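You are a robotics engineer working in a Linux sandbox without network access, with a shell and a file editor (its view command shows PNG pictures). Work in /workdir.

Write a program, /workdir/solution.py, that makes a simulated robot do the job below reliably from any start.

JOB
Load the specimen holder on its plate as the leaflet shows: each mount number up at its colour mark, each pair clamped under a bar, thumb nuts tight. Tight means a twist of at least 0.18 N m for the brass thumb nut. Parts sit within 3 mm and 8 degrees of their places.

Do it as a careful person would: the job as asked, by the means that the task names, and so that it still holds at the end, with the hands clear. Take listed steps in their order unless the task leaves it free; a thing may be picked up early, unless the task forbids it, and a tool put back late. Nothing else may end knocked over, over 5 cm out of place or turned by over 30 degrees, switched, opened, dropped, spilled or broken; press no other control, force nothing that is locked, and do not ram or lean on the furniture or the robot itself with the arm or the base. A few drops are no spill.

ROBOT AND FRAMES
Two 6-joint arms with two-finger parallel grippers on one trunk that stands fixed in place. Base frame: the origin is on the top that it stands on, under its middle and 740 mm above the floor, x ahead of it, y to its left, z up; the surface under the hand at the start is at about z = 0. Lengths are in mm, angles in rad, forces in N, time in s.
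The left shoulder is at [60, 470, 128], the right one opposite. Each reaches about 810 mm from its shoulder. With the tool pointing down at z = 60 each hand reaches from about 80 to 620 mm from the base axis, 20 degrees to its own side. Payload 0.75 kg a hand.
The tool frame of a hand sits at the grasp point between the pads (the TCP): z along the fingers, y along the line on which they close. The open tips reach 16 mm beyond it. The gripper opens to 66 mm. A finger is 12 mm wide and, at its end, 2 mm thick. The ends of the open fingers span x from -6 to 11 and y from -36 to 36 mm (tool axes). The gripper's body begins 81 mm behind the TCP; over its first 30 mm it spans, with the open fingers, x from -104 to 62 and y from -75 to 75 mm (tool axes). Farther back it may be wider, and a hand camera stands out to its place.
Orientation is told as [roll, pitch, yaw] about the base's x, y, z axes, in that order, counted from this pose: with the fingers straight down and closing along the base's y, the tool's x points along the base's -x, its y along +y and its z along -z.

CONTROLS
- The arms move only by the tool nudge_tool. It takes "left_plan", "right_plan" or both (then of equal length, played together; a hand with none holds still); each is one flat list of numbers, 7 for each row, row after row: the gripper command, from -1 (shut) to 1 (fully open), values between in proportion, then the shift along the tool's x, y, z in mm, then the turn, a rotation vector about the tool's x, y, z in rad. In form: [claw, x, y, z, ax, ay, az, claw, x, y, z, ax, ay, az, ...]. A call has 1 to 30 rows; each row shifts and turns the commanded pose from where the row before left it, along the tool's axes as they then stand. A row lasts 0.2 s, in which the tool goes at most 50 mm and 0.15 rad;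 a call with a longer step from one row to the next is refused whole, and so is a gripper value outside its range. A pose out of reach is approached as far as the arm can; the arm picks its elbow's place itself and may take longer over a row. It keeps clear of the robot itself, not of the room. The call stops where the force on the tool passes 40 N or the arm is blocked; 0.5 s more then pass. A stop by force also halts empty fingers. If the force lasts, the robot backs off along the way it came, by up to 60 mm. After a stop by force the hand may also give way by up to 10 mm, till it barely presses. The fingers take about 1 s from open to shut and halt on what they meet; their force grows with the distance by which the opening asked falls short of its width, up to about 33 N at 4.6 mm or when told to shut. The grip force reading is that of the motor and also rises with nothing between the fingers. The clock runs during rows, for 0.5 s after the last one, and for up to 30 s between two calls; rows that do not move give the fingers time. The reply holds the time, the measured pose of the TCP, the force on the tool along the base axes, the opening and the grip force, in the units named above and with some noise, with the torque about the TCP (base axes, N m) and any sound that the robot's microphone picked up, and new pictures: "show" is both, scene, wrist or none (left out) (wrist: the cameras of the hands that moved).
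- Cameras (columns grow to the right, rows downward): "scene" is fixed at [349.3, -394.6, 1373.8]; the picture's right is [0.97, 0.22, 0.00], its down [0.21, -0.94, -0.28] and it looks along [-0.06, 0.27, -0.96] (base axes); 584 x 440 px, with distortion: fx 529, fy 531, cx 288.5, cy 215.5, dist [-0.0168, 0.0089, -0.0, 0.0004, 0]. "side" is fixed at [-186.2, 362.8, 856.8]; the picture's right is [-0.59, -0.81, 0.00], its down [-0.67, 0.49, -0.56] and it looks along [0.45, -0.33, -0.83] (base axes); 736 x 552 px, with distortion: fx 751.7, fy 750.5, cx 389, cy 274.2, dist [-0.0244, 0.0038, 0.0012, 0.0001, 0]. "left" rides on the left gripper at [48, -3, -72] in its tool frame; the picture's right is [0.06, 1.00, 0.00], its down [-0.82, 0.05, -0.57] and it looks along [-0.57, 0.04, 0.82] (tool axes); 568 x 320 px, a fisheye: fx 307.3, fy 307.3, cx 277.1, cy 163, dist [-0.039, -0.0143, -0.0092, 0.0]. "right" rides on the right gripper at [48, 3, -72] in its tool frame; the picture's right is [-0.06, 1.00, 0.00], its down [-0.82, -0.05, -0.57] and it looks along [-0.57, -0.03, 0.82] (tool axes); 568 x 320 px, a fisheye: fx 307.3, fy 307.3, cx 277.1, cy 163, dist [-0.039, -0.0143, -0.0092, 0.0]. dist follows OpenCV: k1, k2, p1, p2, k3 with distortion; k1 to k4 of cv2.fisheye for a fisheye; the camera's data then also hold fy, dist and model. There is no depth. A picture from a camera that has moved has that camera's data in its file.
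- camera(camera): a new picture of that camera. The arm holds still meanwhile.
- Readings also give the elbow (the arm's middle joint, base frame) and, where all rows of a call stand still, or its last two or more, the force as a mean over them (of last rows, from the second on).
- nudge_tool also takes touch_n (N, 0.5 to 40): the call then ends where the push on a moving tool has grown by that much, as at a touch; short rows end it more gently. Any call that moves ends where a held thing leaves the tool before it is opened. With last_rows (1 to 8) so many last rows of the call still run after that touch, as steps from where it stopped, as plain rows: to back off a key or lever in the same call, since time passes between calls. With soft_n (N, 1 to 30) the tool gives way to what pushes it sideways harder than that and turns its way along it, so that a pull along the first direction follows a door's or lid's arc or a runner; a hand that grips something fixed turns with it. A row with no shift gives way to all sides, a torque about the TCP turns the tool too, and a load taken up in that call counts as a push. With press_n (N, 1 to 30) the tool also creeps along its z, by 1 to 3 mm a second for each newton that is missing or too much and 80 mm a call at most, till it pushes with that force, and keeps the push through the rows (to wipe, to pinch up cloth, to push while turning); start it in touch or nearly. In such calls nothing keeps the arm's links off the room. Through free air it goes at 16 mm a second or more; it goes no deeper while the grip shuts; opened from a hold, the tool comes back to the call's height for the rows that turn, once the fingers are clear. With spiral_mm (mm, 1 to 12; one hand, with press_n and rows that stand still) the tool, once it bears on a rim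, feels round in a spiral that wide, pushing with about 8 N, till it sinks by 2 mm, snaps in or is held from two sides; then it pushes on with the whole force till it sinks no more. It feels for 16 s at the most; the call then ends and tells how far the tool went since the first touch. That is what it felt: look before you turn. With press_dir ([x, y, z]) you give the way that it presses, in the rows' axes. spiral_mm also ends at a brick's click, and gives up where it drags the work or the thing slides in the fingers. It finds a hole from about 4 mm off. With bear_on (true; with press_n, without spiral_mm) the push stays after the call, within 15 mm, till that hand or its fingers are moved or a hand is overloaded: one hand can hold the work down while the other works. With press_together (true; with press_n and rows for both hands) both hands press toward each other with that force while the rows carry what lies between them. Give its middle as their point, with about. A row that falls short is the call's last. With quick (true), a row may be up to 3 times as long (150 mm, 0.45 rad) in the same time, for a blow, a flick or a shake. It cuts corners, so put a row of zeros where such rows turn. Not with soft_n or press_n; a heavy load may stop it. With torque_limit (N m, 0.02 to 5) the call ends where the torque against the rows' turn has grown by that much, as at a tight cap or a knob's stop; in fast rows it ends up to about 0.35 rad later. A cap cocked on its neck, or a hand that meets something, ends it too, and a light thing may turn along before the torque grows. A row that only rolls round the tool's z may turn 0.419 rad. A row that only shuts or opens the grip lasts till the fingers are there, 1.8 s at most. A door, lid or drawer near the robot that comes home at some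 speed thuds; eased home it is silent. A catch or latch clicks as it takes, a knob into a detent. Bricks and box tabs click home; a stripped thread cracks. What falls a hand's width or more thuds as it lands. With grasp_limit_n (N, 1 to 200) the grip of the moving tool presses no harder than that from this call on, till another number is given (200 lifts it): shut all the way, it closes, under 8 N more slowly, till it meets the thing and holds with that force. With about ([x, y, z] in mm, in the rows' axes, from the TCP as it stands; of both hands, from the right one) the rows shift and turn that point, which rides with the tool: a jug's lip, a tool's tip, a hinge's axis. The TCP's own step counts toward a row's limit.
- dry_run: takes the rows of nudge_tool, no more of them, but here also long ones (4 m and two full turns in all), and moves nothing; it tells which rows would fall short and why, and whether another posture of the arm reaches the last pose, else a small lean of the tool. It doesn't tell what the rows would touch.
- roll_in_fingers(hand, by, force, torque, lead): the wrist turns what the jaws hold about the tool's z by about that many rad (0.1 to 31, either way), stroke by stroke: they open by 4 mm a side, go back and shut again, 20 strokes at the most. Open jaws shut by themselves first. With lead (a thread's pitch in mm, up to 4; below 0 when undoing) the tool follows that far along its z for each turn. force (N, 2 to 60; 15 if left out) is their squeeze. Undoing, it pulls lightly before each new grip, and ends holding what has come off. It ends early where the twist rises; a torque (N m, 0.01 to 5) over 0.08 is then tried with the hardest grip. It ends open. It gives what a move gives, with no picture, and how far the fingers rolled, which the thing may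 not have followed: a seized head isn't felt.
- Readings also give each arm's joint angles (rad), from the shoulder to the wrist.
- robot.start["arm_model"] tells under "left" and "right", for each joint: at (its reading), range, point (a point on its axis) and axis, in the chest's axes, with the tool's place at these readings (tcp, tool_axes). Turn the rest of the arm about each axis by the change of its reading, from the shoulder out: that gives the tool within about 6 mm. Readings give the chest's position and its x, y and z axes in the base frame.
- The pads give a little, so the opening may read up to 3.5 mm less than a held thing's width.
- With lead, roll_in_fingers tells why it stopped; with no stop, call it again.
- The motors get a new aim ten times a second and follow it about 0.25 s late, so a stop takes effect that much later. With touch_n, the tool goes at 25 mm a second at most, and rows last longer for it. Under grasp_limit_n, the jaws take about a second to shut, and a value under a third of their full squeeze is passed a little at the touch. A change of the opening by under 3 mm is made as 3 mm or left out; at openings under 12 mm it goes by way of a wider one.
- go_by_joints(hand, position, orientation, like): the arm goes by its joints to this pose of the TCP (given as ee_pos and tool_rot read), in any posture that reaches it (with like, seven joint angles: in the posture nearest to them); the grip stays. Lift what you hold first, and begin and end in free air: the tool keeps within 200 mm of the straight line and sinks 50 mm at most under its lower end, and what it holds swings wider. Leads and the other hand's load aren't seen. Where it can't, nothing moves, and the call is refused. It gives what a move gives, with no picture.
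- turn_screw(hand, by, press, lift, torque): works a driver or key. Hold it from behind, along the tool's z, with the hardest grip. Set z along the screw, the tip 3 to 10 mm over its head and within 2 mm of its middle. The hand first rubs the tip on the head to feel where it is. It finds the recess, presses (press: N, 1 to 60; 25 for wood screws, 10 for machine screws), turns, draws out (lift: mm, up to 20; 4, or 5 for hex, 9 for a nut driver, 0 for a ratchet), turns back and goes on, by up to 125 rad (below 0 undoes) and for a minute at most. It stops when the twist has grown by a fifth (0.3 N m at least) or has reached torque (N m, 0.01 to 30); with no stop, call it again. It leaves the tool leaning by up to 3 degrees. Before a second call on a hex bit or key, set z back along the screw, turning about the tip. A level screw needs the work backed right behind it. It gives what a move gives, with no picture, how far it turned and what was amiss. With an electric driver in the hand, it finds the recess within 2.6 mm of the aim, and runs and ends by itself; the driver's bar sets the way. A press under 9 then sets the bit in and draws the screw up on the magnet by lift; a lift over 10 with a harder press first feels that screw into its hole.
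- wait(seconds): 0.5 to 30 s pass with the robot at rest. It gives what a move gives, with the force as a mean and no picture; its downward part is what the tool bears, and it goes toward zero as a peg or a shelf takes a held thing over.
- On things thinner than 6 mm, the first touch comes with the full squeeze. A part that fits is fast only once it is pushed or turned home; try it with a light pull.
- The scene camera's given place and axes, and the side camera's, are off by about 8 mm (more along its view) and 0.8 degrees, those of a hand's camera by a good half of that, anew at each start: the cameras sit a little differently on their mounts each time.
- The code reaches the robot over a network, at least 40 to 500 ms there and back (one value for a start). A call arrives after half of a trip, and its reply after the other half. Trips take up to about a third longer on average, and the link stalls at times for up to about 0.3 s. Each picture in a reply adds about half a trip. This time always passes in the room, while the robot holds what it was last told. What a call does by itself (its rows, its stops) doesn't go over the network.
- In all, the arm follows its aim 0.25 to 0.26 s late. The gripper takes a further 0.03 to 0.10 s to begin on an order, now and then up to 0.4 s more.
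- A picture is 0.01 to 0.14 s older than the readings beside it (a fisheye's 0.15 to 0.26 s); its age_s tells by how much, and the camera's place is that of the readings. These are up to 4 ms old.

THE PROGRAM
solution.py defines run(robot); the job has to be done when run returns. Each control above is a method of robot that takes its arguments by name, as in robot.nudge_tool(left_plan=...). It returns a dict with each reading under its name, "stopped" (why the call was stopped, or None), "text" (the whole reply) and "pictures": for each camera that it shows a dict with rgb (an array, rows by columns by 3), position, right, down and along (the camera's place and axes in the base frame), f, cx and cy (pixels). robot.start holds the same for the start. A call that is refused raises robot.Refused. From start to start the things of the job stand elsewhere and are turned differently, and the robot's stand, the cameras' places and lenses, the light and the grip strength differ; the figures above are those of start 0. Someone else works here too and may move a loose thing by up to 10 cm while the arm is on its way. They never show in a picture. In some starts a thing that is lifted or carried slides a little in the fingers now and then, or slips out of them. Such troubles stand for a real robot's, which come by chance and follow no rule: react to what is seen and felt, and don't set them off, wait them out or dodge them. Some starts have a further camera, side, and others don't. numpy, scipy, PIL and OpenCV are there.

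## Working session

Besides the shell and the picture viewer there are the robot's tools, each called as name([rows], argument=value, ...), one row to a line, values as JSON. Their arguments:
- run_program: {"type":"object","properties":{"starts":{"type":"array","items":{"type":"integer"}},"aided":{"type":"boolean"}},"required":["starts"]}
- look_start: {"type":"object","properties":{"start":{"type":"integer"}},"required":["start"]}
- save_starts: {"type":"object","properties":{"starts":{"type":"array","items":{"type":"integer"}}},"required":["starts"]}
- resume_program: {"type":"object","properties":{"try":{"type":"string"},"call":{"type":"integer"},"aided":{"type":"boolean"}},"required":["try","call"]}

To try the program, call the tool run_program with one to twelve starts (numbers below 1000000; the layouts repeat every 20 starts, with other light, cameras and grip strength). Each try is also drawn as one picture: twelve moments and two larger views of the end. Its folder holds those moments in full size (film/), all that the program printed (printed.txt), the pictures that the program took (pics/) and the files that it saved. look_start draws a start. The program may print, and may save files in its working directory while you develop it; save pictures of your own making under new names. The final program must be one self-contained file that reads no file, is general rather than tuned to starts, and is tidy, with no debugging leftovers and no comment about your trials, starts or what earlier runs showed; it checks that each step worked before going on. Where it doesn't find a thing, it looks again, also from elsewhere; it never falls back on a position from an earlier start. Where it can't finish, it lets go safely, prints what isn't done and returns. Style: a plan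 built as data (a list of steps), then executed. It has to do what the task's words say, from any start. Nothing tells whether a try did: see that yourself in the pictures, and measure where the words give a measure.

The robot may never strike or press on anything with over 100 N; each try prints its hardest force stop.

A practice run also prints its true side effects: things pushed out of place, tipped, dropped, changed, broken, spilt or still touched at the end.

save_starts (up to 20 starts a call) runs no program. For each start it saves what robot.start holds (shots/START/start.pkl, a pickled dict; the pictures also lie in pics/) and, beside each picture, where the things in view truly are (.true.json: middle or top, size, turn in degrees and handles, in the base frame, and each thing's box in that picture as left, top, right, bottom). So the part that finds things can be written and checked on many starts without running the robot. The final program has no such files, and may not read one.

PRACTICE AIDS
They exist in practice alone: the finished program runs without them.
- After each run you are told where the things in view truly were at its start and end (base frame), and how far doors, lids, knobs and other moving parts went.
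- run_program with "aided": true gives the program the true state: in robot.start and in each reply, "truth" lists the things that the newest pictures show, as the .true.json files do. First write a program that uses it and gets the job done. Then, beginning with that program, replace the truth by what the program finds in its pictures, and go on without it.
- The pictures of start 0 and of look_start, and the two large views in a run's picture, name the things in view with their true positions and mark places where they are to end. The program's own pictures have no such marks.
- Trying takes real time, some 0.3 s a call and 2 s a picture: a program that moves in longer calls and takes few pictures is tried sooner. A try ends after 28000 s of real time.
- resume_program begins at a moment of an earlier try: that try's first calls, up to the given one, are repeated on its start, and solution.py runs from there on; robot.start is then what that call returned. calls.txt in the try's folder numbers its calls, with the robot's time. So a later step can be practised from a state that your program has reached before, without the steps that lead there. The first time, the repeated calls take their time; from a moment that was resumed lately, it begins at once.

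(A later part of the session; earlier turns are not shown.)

```bash
cd /workdir && ls && wc -l src/* && cat build.sh && cat src/a_geom.py src/c_arm.py
```

```text
A.pkl
VS.pkl
__pycache__
ba.pkl
bak
brass.pkl
build.sh
dev.py
devhead.py
ds.py
dv.py
e.py
ed.py
exp
exp_cal.py
faces.pkl
faces2.pkl
final.py
index.pkl
kin.py
lg.sh
mont.py
n1.py
n10.py
n11.py
n12.py
n13.py
n14.py
n15.py
n16.py
n17.py
n18.py
n19.py
n2.py
n20.py
n21.py
n22.py
n23.py
n24.py
n25.py
n26.py
n3.py
n4.py
n5.py
n6.py
n7.py
n8.py
n9.py
ortho.py
pics
pics.py
plot.py
r1.py
r2.py
rec.py
resume.txt
runs
shift.py
shots
sol.py
solution.py
solution_prev.py
src
start0
sumry.py
t1.py
t10.py
t2.py
t3.py
t4.py
t5.py
t6.py
t7.py
t8.py
t9.py
tq.py
u1.py
u10.py
u11.py
u12.py
u13.py
u14.py
u15.py
u16.py
u17.py
u2.py
u3.py
u4.py
u5.py
u6.py
u7.py
u8.py
u9.py
v
vis0.py
  333 src/a_geom.py
  176 src/b_view.py
  345 src/c_arm.py
  275 src/d_parts.py
  268 src/e_station.py
  547 src/f_job.py
 1944 total
#!/bin/bash
# sol.py: development build with logging; final.py: clean build
cd /workdir; cat src/[a-z]_*.py devhead.py > sol.py; cat src/[a-z]_*.py | grep -v '#dev$' > final.py
python -m py_compile sol.py final.py
case "$1" in dev) cp sol.py solution.py;; final) cp final.py solution.py;; esac
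import itertools
from collections import Counter
from contextlib import suppress
from dataclasses import dataclass, field
from functools import cache, cached_property

import cv2
import numpy as np

cv2.setNumThreads(1)


# ---------------------------------------------------------------- poses

X, Y, Z = np.eye(3)
DEG = np.pi / 180


def unit(v):
    return v / (np.linalg.norm(v, axis=-1, keepdims=True) + 1e-12)


def rot(w):
    """Rotation matrix of a rotation vector."""
    return cv2.Rodrigues(np.asarray(w, float))[0]


def rotvec(R):
    """Rotation vector of a rotation matrix."""
    w = np.array([R[2, 1] - R[1, 2], R[0, 2] - R[2, 0], R[1, 0] - R[0, 1]]) / 2
    sin, cos = np.linalg.norm(w), (np.trace(R) - 1) / 2
    if sin < 1e-4 and cos < 0:
        return cv2.Rodrigues(np.ascontiguousarray(R))[0].ravel()
    return w * (np.arctan2(sin, cos) / sin if sin > 1e-12 else 1.0)


def pose(p=(0, 0, 0), R=np.eye(3)):
    T = np.eye(4)
    T[:3, :3], T[:3, 3] = R, p
    return T


def from_axes(p, axes):
    """Pose from three axes that are given with few digits."""
    u, _, vt = np.linalg.svd(np.array(axes, float).T)
    return pose(p, u @ vt)


def inv(T):
    return pose(-T[:3, :3].T @ T[:3, 3], T[:3, :3].T)


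def apply(T, P):
    return np.asarray(P, float) @ T[:3, :3].T + T[:3, 3]


def shifted(T, d):
    return pose(T[:3, 3] + d, T[:3, :3])


def nudged(T, x):
    """T shifted by x[:3] and turned about its own origin by x[3:], in the outer axes."""
    return pose(T[:3, 3] + x[:3], rot(x[3:]) @ T[:3, :3])


def gap(A, B):
    """The x for which nudged(B, x) is A."""
    return np.r_[A[:3, 3] - B[:3, 3], rotvec(A[:3, :3] @ B[:3, :3].T)]


def alike(A, B, shift, turn):
    """Whether two poses differ by less than that (mm, degrees)."""
    x = gap(A, B)
    return bool(np.linalg.norm(x[:3]) < shift and np.linalg.norm(x[3:]) < turn * DEG)


def flat(p, yaw=0.0):
    return pose(p, rot(Z * yaw))


def yaw_of(T):
    return np.arctan2(T[1, 0], T[0, 0])


def tilt_of(T):
    return np.arccos(np.clip(T[2, 2], -1, 1))


def wrap(a, period=2 * np.pi):
    return (a + period / 2) % period - period / 2


def polar(r, a, z=0.0):
    return np.array([r * np.cos(a), r * np.sin(a), z])


DOWN = np.diag([-1.0, 1.0, -1.0])


def hand_pose(p, yaw=0.0, lean=0.0):
    """Tool pose with the fingers down, leaning by `lean` about the line on which they close."""
    return pose(p, rot(Z * yaw) @ rot(Y * lean) @ DOWN)


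def spread(shift, turn, axes=np.eye(3)):
    """Information matrix of a pose from its standard deviations (mm, degrees) along given axes."""
    L = np.zeros((6, 6))
    L[:3, :3] = axes @ np.diag(1 / np.square(np.ones(3) * shift)) @ axes.T
    L[3:, 3:] = axes @ np.diag(1 / np.square(np.ones(3) * turn * DEG)) @ axes.T
    return L


# ---------------------------------------------------------------- shapes

@dataclass
class Solid:
    """An upright box or cylinder in its part's frame, with round holes (x, y, radius)."""
    centre: np.ndarray
    half: np.ndarray
    round: bool
    holes: tuple = ()

    def distance(self, P):
        d = np.abs(P - self.centre)
        if self.round:
            d = np.c_[np.hypot(d[:, 0], d[:, 1]) - self.half[0], d[:, 2] - self.half[2]]
        else:
            d = d - self.half
        outer = np.linalg.norm(np.maximum(d, 0), axis=1) + np.minimum(d.max(1), 0)
        return np.max([outer] + [r - np.hypot(P[:, 0] - x, P[:, 1] - y) for x, y, r in self.holes], axis=0)

    def points(self):
        """A grid of points that fills it."""
        P = np.array(list(itertools.product(*(np.linspace(-h, h, int(h / 3.5) + 2) for h in self.half))))
        if self.round:
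            P[:, :2] *= np.minimum(1, self.half[0] / (np.hypot(P[:, :1], P[:, 1:2]) + 1e-9))
        return (P + self.centre)[self.distance(P + self.centre) < 0.01]

    def hides(self, P, eye, margin):
        """Which of the points the solid, grown by margin, hides from the eye."""
        o, d, half = P - self.centre, eye - P + 1e-9, self.half + margin
        a, b = (-half - o) / d, (half - o) / d
        t0, t1 = np.maximum(np.minimum(a, b).max(1), 0), np.minimum(np.maximum(a, b).min(1), 1)
        if self.round:
            dd, od = (d[:, :2] ** 2).sum(1), (o[:, :2] * d[:, :2]).sum(1)
            root = np.sqrt(np.maximum(od ** 2 - dd * ((o[:, :2] ** 2).sum(1) - half[0] ** 2), 0))
            t0, t1 = np.maximum(t0, (-od - root) / dd), np.minimum(t1, (-od + root) / dd)
        hidden = t1 > t0
        for x, y, r in self.holes:
            ends = [np.hypot(*(P[:, :2] + t[:, None] * d[:, :2] - (x, y)).T) for t in (t0, t1)]
            hidden &= np.maximum(*ends) > r - margin
        return hidden


def cylinder(r, z0, z1, at=(0, 0), holes=()):
    return Solid(np.array([at[0], at[1], (z0 + z1) / 2]), np.array([r, r, (z1 - z0) / 2]), True, holes)


def box(hx, hy, z0, z1, at=(0, 0), holes=()):
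    return Solid(np.array([at[0], at[1], (z0 + z1) / 2]), np.array([hx, hy, (z1 - z0) / 2]), False, holes)


def ring(r, z, at=(0, 0), n=32):
    """Edge samples are rows of a point and its tangent."""
    a = (np.arange(n) + 0.5) * 2 * np.pi / n
    return np.c_[at[0] + r * np.cos(a), at[1] + r * np.sin(a), z + 0 * a, -np.sin(a), np.cos(a), 0 * a]


def line(a, b, step):
    a, b = np.array(a, float), np.array(b, float)
    n = max(2, round(np.linalg.norm(b - a) / step))
    t = (np.arange(n)[:, None] + 1) / (n + 1)
    return np.c_[a + t * (b - a), np.tile(unit(b - a), (n, 1))]


CORNERS = np.array([(-1, -1), (1, -1), (1, 1), (-1, 1)])


def frame(hx, hy, z, step, at=(0, 0)):
    c = np.c_[CORNERS * (hx, hy) + at, np.full(4, z)]
    return np.vstack([line(c[i - 1], c[i], step) for i in range(4)])


def moved(T, edges):
    return np.c_[apply(T, edges[:, :3]), edges[:, 3:] @ T[:3, :3].T]


@dataclass
class Shape:
    solids: list
    edges: np.ndarray = field(default_factory=lambda: np.zeros((0, 6)))
    outlined: list = field(default_factory=list)

    @cached_property
    def points(self):
        return np.vstack([s.points() for s in self.solids])

    @cached_property
    def radius(self):
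        return max(np.linalg.norm(s.centre) + np.hypot(s.half[0], s.half[2] if s.round else np.hypot(*s.half[1:]))
                   for s in self.solids)

    def edges_from(self, eye):
        """The edges that the eye sees, with the outlines of the round sides."""
        E = [self.edges]
        for s in self.outlined:
            dx, dy = (eye - s.centre)[:2]
            if np.hypot(dx, dy) > 1.5 * s.half[0]:
                for side in (-1, 1):
                    p = s.centre + polar(s.half[0], np.arctan2(dy, dx) + side * np.arccos(s.half[0] / np.hypot(dx, dy)))
                    E.append(line(p - Z * s.half[2], p + Z * s.half[2], 3))
        E = np.vstack(E)
        return E[~self.hides(E[:, :3], eye, -0.3)]

    def hides(self, P, eye, margin):
        return np.any([s.hides(P, eye, margin) for s in self.solids], axis=0)

    def distance(self, P):
        return np.min([s.distance(P) for s in self.solids], axis=0)


# The work's frame has its origin on the bench under the middle of the loading plate, x away from the robot.
BOARD_TOP, RACK_TOP, PLATE_TOP, PIN_TOP = 12.0, 20.0, 24.0, 40.0
BOARD_MIDDLE, BOARD_HALF, PLATE_HALF = (-10.0, 0.0), (130.0, 400.0), 80.0
PINS = [polar(58, a * DEG) for a in (0, 120)]

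# Heights on the disc count from its underside.
DISC_RADIUS, LEDGE, DISC_TOP, KNOB_TOP, STUD_TOP = 69.0, 3.0, 12.0, 34.0, 42.0
MARKS = {'red': 180 * DEG, 'green': 300 * DEG, 'black': 60 * DEG}
POCKETS = {c: [polar(45, a + s * 30 * DEG) for s in (-1, 1)] for c, a in MARKS.items()}
STUDS = {c: polar(39, a) for c, a in MARKS.items()}


def board_shape():
    pins = [cylinder(4, PLATE_TOP, PIN_TOP - 3, p) for p in PINS]
    solids = [box(*BOARD_HALF, 0, BOARD_TOP, BOARD_MIDDLE), box(PLATE_HALF, PLATE_HALF, BOARD_TOP, PLATE_TOP)]
    rim = frame(*np.subtract(BOARD_HALF, 0.4), BOARD_TOP, 7, BOARD_MIDDLE)
    by_leaflet = (rim[:, 0] > 0) & (np.abs(rim[:, 1]) < 220)  # too like the leaflet's own edge
    edges = [rim[~by_leaflet], frame(PLATE_HALF - 0.45, PLATE_HALF - 0.45, PLATE_TOP, 4)]
    return Shape(solids + pins, np.vstack(edges), pins)


def racks_shape():
    """The low wooden blocks on the board: the disc's rails, the bars' racks and the plate's brackets."""
    rails = [box(60, 4, BOARD_TOP, RACK_TOP, (0, y)) for y in (167, 223)]
    racks = [box(14, 4, BOARD_TOP, RACK_TOP, (x, y)) for x in (-55, 0, 55) for y in (315, 355)]
    return Shape(rails + racks + [box(13.5, 13.5, BOARD_TOP, RACK_TOP - 2, 73.5 * c) for c in CORNERS])


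def disc_shape():
    pockets = [p for pair in POCKETS.values() for p in pair]
    bores = tuple((p[0], p[1], 5.0) for p in PINS)
    body = [cylinder(DISC_RADIUS, 0, DISC_TOP, holes=bores + tuple((p[0], p[1], 16.0) for p in pockets)),
            cylinder(DISC_RADIUS, 0, LEDGE, holes=bores)]
    knob = cylinder(12, DISC_TOP, KNOB_TOP)
    studs = [cylinder(3, DISC_TOP, STUD_TOP - 1, p) for p in STUDS.values()]
    edges = [ring(DISC_RADIUS + 0.2, DISC_TOP, n=120), ring(12, KNOB_TOP)]
    edges += [ring(16.7, DISC_TOP, p, 20) for p in pockets] + [ring(12, LEDGE, p, 20) for p in pockets]
    edges += [ring(5.2, DISC_TOP, p, 8) for p in PINS]
    edges += [moved(flat(polar(60, a), a), frame(6, 11, DISC_TOP, 2.5)) for a in MARKS.values()]
    return Shape(body + [knob] + studs, np.vstack(edges), [knob] + studs)


def mount_shape():
    body = cylinder(15, -11, 11)
    return Shape([body], np.vstack([ring(14.75, 11), ring(14.9, -11)]), [body])


def nut_shape():
    bore = ((0, 0, 3.5),)
    head, collar = cylinder(12.9, -3.5, 7.5, holes=bore), cylinder(7.7, -7.5, -3.5, holes=bore)
    rings = [ring(12.65, 7.35), ring(12.8, -3.5), ring(3.55, 7.5, n=16), ring(7.7, -7.5, n=16), ring(3.5, -7.5, n=12)]
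    return Shape([head, collar], np.vstack(rings), [head, collar])


def bar_shape():
    posts = [line((*c, -5), (*c, 5), 3) for c in CORNERS * (33, 8)]
    faces = [e for z in (-5, 5) for e in (frame(33, 7.8, z, 3), ring(4.55, z, n=14))]
    return Shape([box(33, 8, -5, 5, holes=((0, 0, 4.5),))], np.vstack(faces + posts))


@dataclass(eq=False)
class Thing:
    kind: str
    shape: Shape
    T: np.ndarray
    colour: str = ''
    score: float = 0.0  # how well it fitted when it was last seen
    doubted: bool = False

    @property
    def sort(self):
        return self.kind, self.colour

    @property
    def p(self):
        return self.T[:3, 3]

    @property
    def points(self):
        return apply(self.T, self.shape.points)

    def at(self, T):
        return Thing(self.kind, self.shape, T, self.colour)

    def take_over(self, found):
        """Moves to where it was found; of the turns about its axis that look alike, to the one nearest its own."""
        turns = range(0, 360, {'disc': 360, 'bar': 180}.get(self.kind, 3))
        T = min((found.T @ flat((0, 0, 0), a * DEG) for a in turns), key=lambda T: np.abs(T - self.T).sum())
        self.doubted &= alike(T, self.T, 4, 9)
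        self.T, self.score = T, found.score

    def distance(self, P):
        return self.shape.distance(apply(inv(self.T), P))

    def top_under(self, P):
        """The height of an upright thing's top under or over each point; 0 beside it."""
        Q, top = apply(inv(self.T), P), np.zeros(len(P))
        for s in self.shape.solids:
            Q[:, 2] = s.centre[2]
            top = np.maximum(top, (s.distance(Q) <= 0) * (self.p[2] + s.centre[2] + s.half[2]))
        return top

    def hides(self, P, eye, margin):
        back = inv(self.T)
        return self.shape.hides(apply(back, P), apply(back, eye), margin)

    def edges_from(self, eye):
        return moved(self.T, self.shape.edges_from(apply(inv(self.T), eye)))


SHAPES = {'disc': disc_shape(), 'mount': mount_shape(), 'nut': nut_shape(), 'bar': bar_shape()}
BOARD, RACKS = Thing('board', board_shape(), np.eye(4)), Thing('racks', racks_shape(), np.eye(4))


# ---------------------------------------------------------------- arms

class Trouble(Exception):
    """Something did not go as meant."""


class NoWay(Trouble):
    """A move was not begun, for want of reach or room."""


OPEN, TIP = 66.0, 15.0
GRAIN = np.repeat([0.1, 0.01 * DEG], 3)  # the smallest steps that a row holds


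def on_finger(side, opening, points):
    """Tool coordinates of points whose y counts outward from a finger's pad."""
    return (np.array(points, float) + Y * opening / 2) * (1, side, 1)


def finger_edges(opening):
    ends = [(8.35, 2, 15), (13.6, 14.2, -12), (8.35, 0.1, 15), (-1.7, 0, 15), (-1.7, 0, 15), (-15.9, 3.95, -25)]
    pairs = np.vstack([on_finger(side, opening, ends) for side in (-1, 1)]).reshape(-1, 2, 3)
    return np.vstack([line(a, b, 1.5) for a, b in pairs])


def finger_outline(side, opening):
    """What a finger and its knuckle hide from the hand's camera."""
    return on_finger(side, opening, [(8.35, 0, 15), (8.35, 2, 15), (14.5, 16.2, -16.5), (25, 9, -41), (25, 90, -41),
                                     (-30, 90, -75), (-34, 6, -75), (-1.7, 0, 15)])


@cache
def hand_points(opening, stroke=0.0):
    """Points that fill the fingers, as each closes by the stroke, and on the knuckles, the camera and the body."""
    finger = [(x, y, TIP + 1 - s) for s in (0, 4, 8, 12, 17, 23, 30, 40)
              for x in np.linspace(-3 - 0.36 * s, 9 + 0.2 * s, 5) for y in np.linspace(-stroke, 2.5 + 0.45 * s, 4)]
    knuckle = list(itertools.product((-20, 2, 25), (10, 26, 42), (-32, -55)))
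    camera = list(itertools.product((30, 70), (-22, 22), (-60,)))
    body = list(itertools.product(np.linspace(-104, 62, 7), np.linspace(-75, 75, 5), (-81, -130)))
    return np.vstack([on_finger(side, opening, finger + knuckle) for side in (-1, 1)] + [camera, body])


def given_pose(picture):
    return from_axes(picture['position'], [picture['right'], picture['down'], picture['along']])


def lever(point, pivot):
    """How a pose at point changes when it is shifted and turned about the pivot."""
    J = np.eye(6)
    J[:3, 3:] = np.cross(np.eye(3), point - pivot).T
    return J


class Linkage:
    """An arm's six joints in the base frame."""

    def __init__(self, start, side):
        model = start['arm_model'][side]
        live = [i for i, axis in enumerate(model['axis']) if np.any(axis)]
        chest = np.array(start[side + '_ee_pos']) - model['tcp']
        self.at, self.range = np.array(model['at'])[live], np.array(model['range'])[live]
        self.points, self.axes = np.array(model['point'])[live] + chest, unit(np.array(model['axis'])[live])
        self.tool = from_axes(chest + model['tcp'], model['tool_axes'])
        self.roll_sense = np.sign(self.axes[5] @ self.tool[:3, 2])
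        self.length = np.linalg.norm(np.diff(self.points[[1, 2, 4]], axis=0), axis=1).sum()

    def forward(self, q):
        """The tool's pose, its Jacobian and the joints' places."""
        T, points, axes = np.eye(4), [], []
        for point, axis, turn in zip(self.points, self.axes, q - self.at):
            points.append(apply(T, point))
            axes.append(T[:3, :3] @ axis)
            R = rot(axis * turn)
            T = T @ pose(point - R @ point, R)
        T, points = T @ self.tool, np.array(points)
        return T, np.c_[np.cross(axes, T[:3, 3] - points), axes].T, points

    def span(self, T):
        """The line from the shoulder to the wrist, with the tool at T."""
        return apply(T @ inv(self.tool), self.points[4]) - self.points[1]

    def guess(self, T):
        """Rough joint angles for a tool pose: the arm bent, turned toward it and rolled to it."""
        now, at_start = self.span(T), self.span(self.tool)
        turn = np.arctan2(now[1], now[0]) - np.arctan2(at_start[1], at_start[0])
        roll = yaw_of(T @ inv(self.tool)) - turn
        return np.array([self.at[0] + turn * self.axes[0, 2], 0.3, 1.2, 0, 1.7, self.at[5] + roll * self.axes[5, 2]])

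    def inverse(self, T, q):
        """The joint angles for a tool pose, found from q on, or None."""
        weight = np.array([1, 1, 1, 200, 200, 200])
        for _ in range(30):
            here, J, _ = self.forward(q)
            miss, J = gap(T, here) * weight, J * weight[:, None]
            if np.abs(miss).max() < 0.01:
                return q
            step = np.linalg.solve(J.T @ J + np.eye(6), J.T @ miss)
            q = q + step * min(1, 0.5 / (np.abs(step).max() + 1e-9))
        return None


class Arm:
    """An arm that is moved by true poses in the work's frame and learns its own errors from its camera."""

    def __init__(self, robot, side):
        self.robot, self.side, self.links = robot, side, Linkage(robot.start, side)
        self.q = self.links.at.copy()
        self.aim = self.q.copy()
        self.opening, self.reply = robot.start[side + '_finger_gap'], robot.start
        self.grip = OPEN
        self.offsets, self.base = np.zeros(6), np.eye(4)
        self.mount = self.given_mount = inv(self.links.tool) @ given_pose(robot.start['pictures'][side])
        self.rough_base, self.sightings, self.finger_sightings = self.base, [], []
        self.in_vain = []  # tool poses at which it has tried to take something and failed

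    # -- where things are

    def tool_at(self, q):
        return self.base @ self.links.forward(q + self.offsets)[0]

    @property
    def tool(self):
        return self.tool_at(self.q)

    def span(self, T):
        return self.base[:3, :3] @ self.links.span(inv(self.base) @ T)

    def stretch(self, T):
        """The share of the arm's length that a tool pose takes."""
        return np.linalg.norm(self.span(T)) / self.links.length

    def drawn_in(self, T):
        """The tool pose, moved level toward the shoulder as far as the arm needs."""
        span = self.span(T)
        most = np.sqrt(max((0.992 * self.links.length) ** 2 - span[2] ** 2, 0))
        return shifted(T, -unit(span * (1, 1, 0)) * max(0, np.linalg.norm(span[:2]) - most))

    def climb(self, T, height):
        """Poses from T up to a height: straight up, and at last toward the shoulder if the wrist needs that."""
        rise = max(0, height - T[2, 3])
        inward = -unit(self.span(T) * (1, 1, 0))
        poses = [shifted(T, Z * min(rise, 60))] + [shifted(T, Z * rise + inward * way) for way in range(0, 201, 20)]
        reached = (i for i in range(1, len(poses)) if self.reaches(poses[i]))
        top = next(reached, 1)
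        return poses[:1] * bool(top > 1 and self.reaches(poses[0])) + [poses[top]]

    def reaches(self, T, near=None):
        return self.joints_for(self.drawn_in(T), 1, near) is not None

    def joints_for(self, T, stretch=0.98, near=None):
        """Joint readings that put the tool at T with room to spare, or None."""
        links, goal = self.links, inv(self.base) @ T
        q = links.inverse(goal, links.guess(goal) if near is None else near) if self.stretch(T) < stretch else None
        if q is None:
            return None
        q = wrap(q - self.offsets)
        within = np.all((q > links.range[:, 0] + 0.06) & (q < links.range[:, 1] - 0.06))
        folded, whirling = q[2] > 2.72, abs(q[3]) > 1.7 or q[4] < 0.4  # onto the arm's own foot; near a straight wrist
        return q if within and not folded and not whirling else None

    # -- calibration

    def picture(self):
        """A new view from the hand's camera, placed by the joints' readings."""
        picture = self.robot.camera(camera=self.side)['pictures'][self.side]
        self.q = self.links.inverse(given_pose(picture) @ inv(self.given_mount), self.q)
        view = View(picture, self.tool @ self.mount)
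        for side in (-1, 1):
            view.cover(apply(self.tool, finger_outline(side, self.opening)))
        return view

    def sight_fingers(self):
        """Finds how the camera sits on the hand from the edges of the empty fingers."""
        view = View(self.robot.camera(camera=self.side)['pictures'][self.side], self.mount)
        E = finger_edges(self.opening)
        if not self.finger_sightings:
            tried = []
            for z in range(-24, 25, 4):
                view.T = shifted(self.given_mount, Z * z)
                score, shift = view.slide(E, 45)
                tips = Z * TIP
                moved_tips = view.eye + view.ray(view.pixels(tips) + shift) * np.linalg.norm(tips - view.eye)
                tried.append((score, shifted(view.T, tips - moved_tips)))
            view.T = max(tried, key=lambda t: t[0])[1]
        match = fit(view, E, view, self.given_mount, spread(6, 0.5), (8, 6, 4, 3, 2, 2))
        if match.share > 0.5:
            self.finger_sightings.append((view.T, softened(match.information, 0.25, 0.3)))
            self.calibrate()
        return match.share > 0.5

    def learn(self, view, match):
        self.sightings.append((self.q, view.T, softened(match.information, 0.4, 0.1)))
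        self.calibrate()
        view.T = self.tool @ self.mount

    def calibrate(self):
        """Fits the joints' offsets, the base's place and the camera's mount to all that the camera has seen."""
        blocks = np.split(np.eye(18), 3)
        for _ in range(3):
            terms = [(blocks[0], -self.offsets, np.diag(1 / np.square(np.array([2, 1.5, 1.5, 3, 3, 3]) * DEG))),
                     (blocks[1], gap(self.rough_base, self.base), spread(np.array([20, 20, 5]), np.array([0.5, 0.5, 2]))),
                     (blocks[2], gap(self.given_mount, self.mount), spread(6, 0.5))]
            terms += [(blocks[2], gap(T, self.mount), L) for T, L in self.finger_sightings]
            for q, T, L in self.sightings:
                tool, J, _ = self.links.forward(q + self.offsets)
                tool = self.base @ tool
                camera = tool @ self.mount
                J = np.c_[lever(camera[:3, 3], tool[:3, 3]) @ np.kron(np.eye(2), self.base[:3, :3]) @ J,
                          lever(camera[:3, 3], self.base[:3, 3]), np.kron(np.eye(2), tool[:3, :3])]
                terms.append((J, gap(T, camera), L))
            x, weights = np.zeros(18), np.ones(len(terms))
            for _ in range(3):
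                x = np.linalg.solve(sum(w * J.T @ L @ J for w, (J, r, L) in zip(weights, terms)),
                                    sum(w * J.T @ L @ r for w, (J, r, L) in zip(weights, terms)))
                weights[3:] = [1 / (1 + (r - J @ x) @ L @ (r - J @ x) / 30) for J, r, L in terms[3:]]
            self.offsets = self.offsets + x[:6]
            self.base, self.mount = nudged(self.base, x[6:12]), nudged(self.mount, x[12:])

    # -- moving

    def read(self, reply):
        self.reply, self.opening = reply, reply[self.side + '_finger_gap']
        roll, pitch, yaw = reply[self.side + '_tool_rot']
        T = pose(reply[self.side + '_ee_pos'], rot(Z * yaw) @ rot(Y * pitch) @ rot(X * roll) @ DOWN)
        angles = np.delete(reply[self.side + '_joint angles'], 2)
        q = self.links.inverse(T, angles)
        self.q = angles if q is None else q

    def send(self, steps):
        """Plays steps: shifts and turns in the tool's axes."""
        for i in range(0, len(steps), 30):
            plan = [float(v) for step in steps[i:i + 30] for v in (2 * self.grip / OPEN - 1, *step)]
            reply = self.robot.nudge_tool(**{self.side + '_plan': plan})
            self.read(reply)
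            if reply['stopped'] or 'out of reach' in reply['text']:
                self.aim = self.q.copy()
                raise Trouble(f'the {self.side} arm was stopped ({reply["stopped"] or "out of reach"})')

    def path(self, goals, pace, start=None):
        """Joint readings, one set a row, along straight lines from the start (or from here) through the goals."""
        poses = [self.tool if start is None else start, *goals]
        marks = [self.q if T is poses[0] and start is None else self.joints_for(self.drawn_in(T), 1) for T in poses]
        if any(q is None for q in marks):
            raise NoWay(f'the {self.side} arm does not reach')
        joints = []
        for q, end, begin, goal in zip(marks, marks[1:], poses, goals):
            way = gap(goal, begin)
            turn = max(np.linalg.norm(way[3:]), abs(end[5] - q[5]) - abs(end[0] - q[0]))
            n = int(1.5 * max(np.linalg.norm(way[:3]) / pace, turn / 0.11)) + 1
            for t in np.arange(1, n + 1) / n:
                t = t * t * (3 - 2 * t)
                between = q + t * (end - q)
                T = self.drawn_in(pose(begin[:3, 3] + t * way[:3], self.tool_at(between)[:3, :3]))
                straight = self.links.inverse(inv(self.base) @ T, between + self.offsets)
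                joints.append(between if straight is None else straight - self.offsets)
        return joints

    def play(self, q):
        """How far friction lets each joint rest from its aim; the shoulder's grows with the reach."""
        points = self.links.forward(q)[2]
        return np.array([2.4, 0.03 * np.linalg.norm((points[4] - points[1])[:2]), 6.5, 2.5, 3, 3]) * 1e-3

    def steer(self, aims):
        """Sends the joints' aims through these values, a row each."""
        aimed, steps = self.links.forward(self.aim)[0], []
        for aim in aims:
            goal = self.links.forward(aim)[0]
            way = gap(goal, aimed)
            for left in range(int(max(np.linalg.norm(way[:3]) / 49, np.linalg.norm(way[3:]) / 0.148)) + 1, 0, -1):
                step = gap(inv(aimed) @ goal, np.eye(4)) / left
                steps.append(np.round(step / GRAIN) * GRAIN)
                aimed = aimed @ nudged(np.eye(4), steps[-1])
        self.aim = aims[-1]
        self.send(steps)

    def drive(self, joints, trust):
        """Sends the joints through these readings, and leads each of them by its play.

        In free air, where the joints come to rest shows where they are aimed; trust weighs that.
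        """
        here, lead, aims = self.q, np.zeros(6), []
        for q in joints:
            play = self.play(q)
            here, lead = q, np.clip(lead + 5 * (q - here), -play, play)
            aims.append(here + lead)
        self.steer(aims + aims[-1:])
        self.aim = self.aim + trust * (self.q - here)

    def move(self, *goals, pace=35.0, trust=None):
        far = np.linalg.norm(goals[-1][:3, 3] - self.tool[:3, 3])
        self.drive(self.path(goals, pace), min(0.5 + far / 200, 1) if trust is None else trust)

    def settle(self, goal, within):
        """Corrects the tool's pose a few times, till it is that near the goal."""
        for _ in range(4):
            miss = gap(goal, self.tool)
            if np.linalg.norm(miss[:3] * (1, 1, 0.6)) < within and np.linalg.norm(miss[3:]) < 1.2 * DEG:
                break
            self.move(goal)

    def wiggle(self, radius):
        """Lets the wrist take the tool round in a spiral of that radius, and back to its middle."""
        turns = [polar(radius / 210 * min(1, k / 6), k * np.pi / 4)[:2] for k in range(1, 16)]
        self.steer([self.aim + np.r_[0, 0, 0, turn, 0] for turn in turns] + [self.aim] * 2)

    @property
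    def wrist(self):
        """How far the hand is rolled about its own z."""
        return self.links.roll_sense * self.q[5]

    @property
    def twist(self):
        """The torque that works against a roll to the right."""
        return -self.links.forward(self.q)[0][:3, 2] @ self.reply[self.side + '_torque']

    def roll(self, to, pace=0.41):
        """Rolls the hand about its own z."""
        turn = to - self.links.roll_sense * self.aim[5]
        n = int(abs(turn) / pace) + 1
        self.aim = self.aim + np.r_[np.zeros(5), self.links.roll_sense * turn]
        self.send([np.r_[np.zeros(5), turn / n]] * n)

        self.grip = opening
        self.send([np.zeros(6)] * 2)

    def retreat(self):
        """Draws the hand back along its fingers, as far as it will go."""
        poses = (self.tool @ pose(-way * Z) for way in (32, 24, 16, 8))
        self.move(next((T for T in poses if self.reaches(T)), self.tool), pace=8)

    def back_off(self, opening):
        """Sets the grip and retreats, whatever stops either of the two."""
        with suppress(Trouble):
            self.set_grip(opening)
        with suppress(Trouble):
            self.retreat()


def softened(information, shift, turn):
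    """The information that is left when a pose is also uncertain by that much (mm, degrees)."""
    floor = spread(shift, turn)
    return floor - floor @ np.linalg.solve(information + floor, floor)
```

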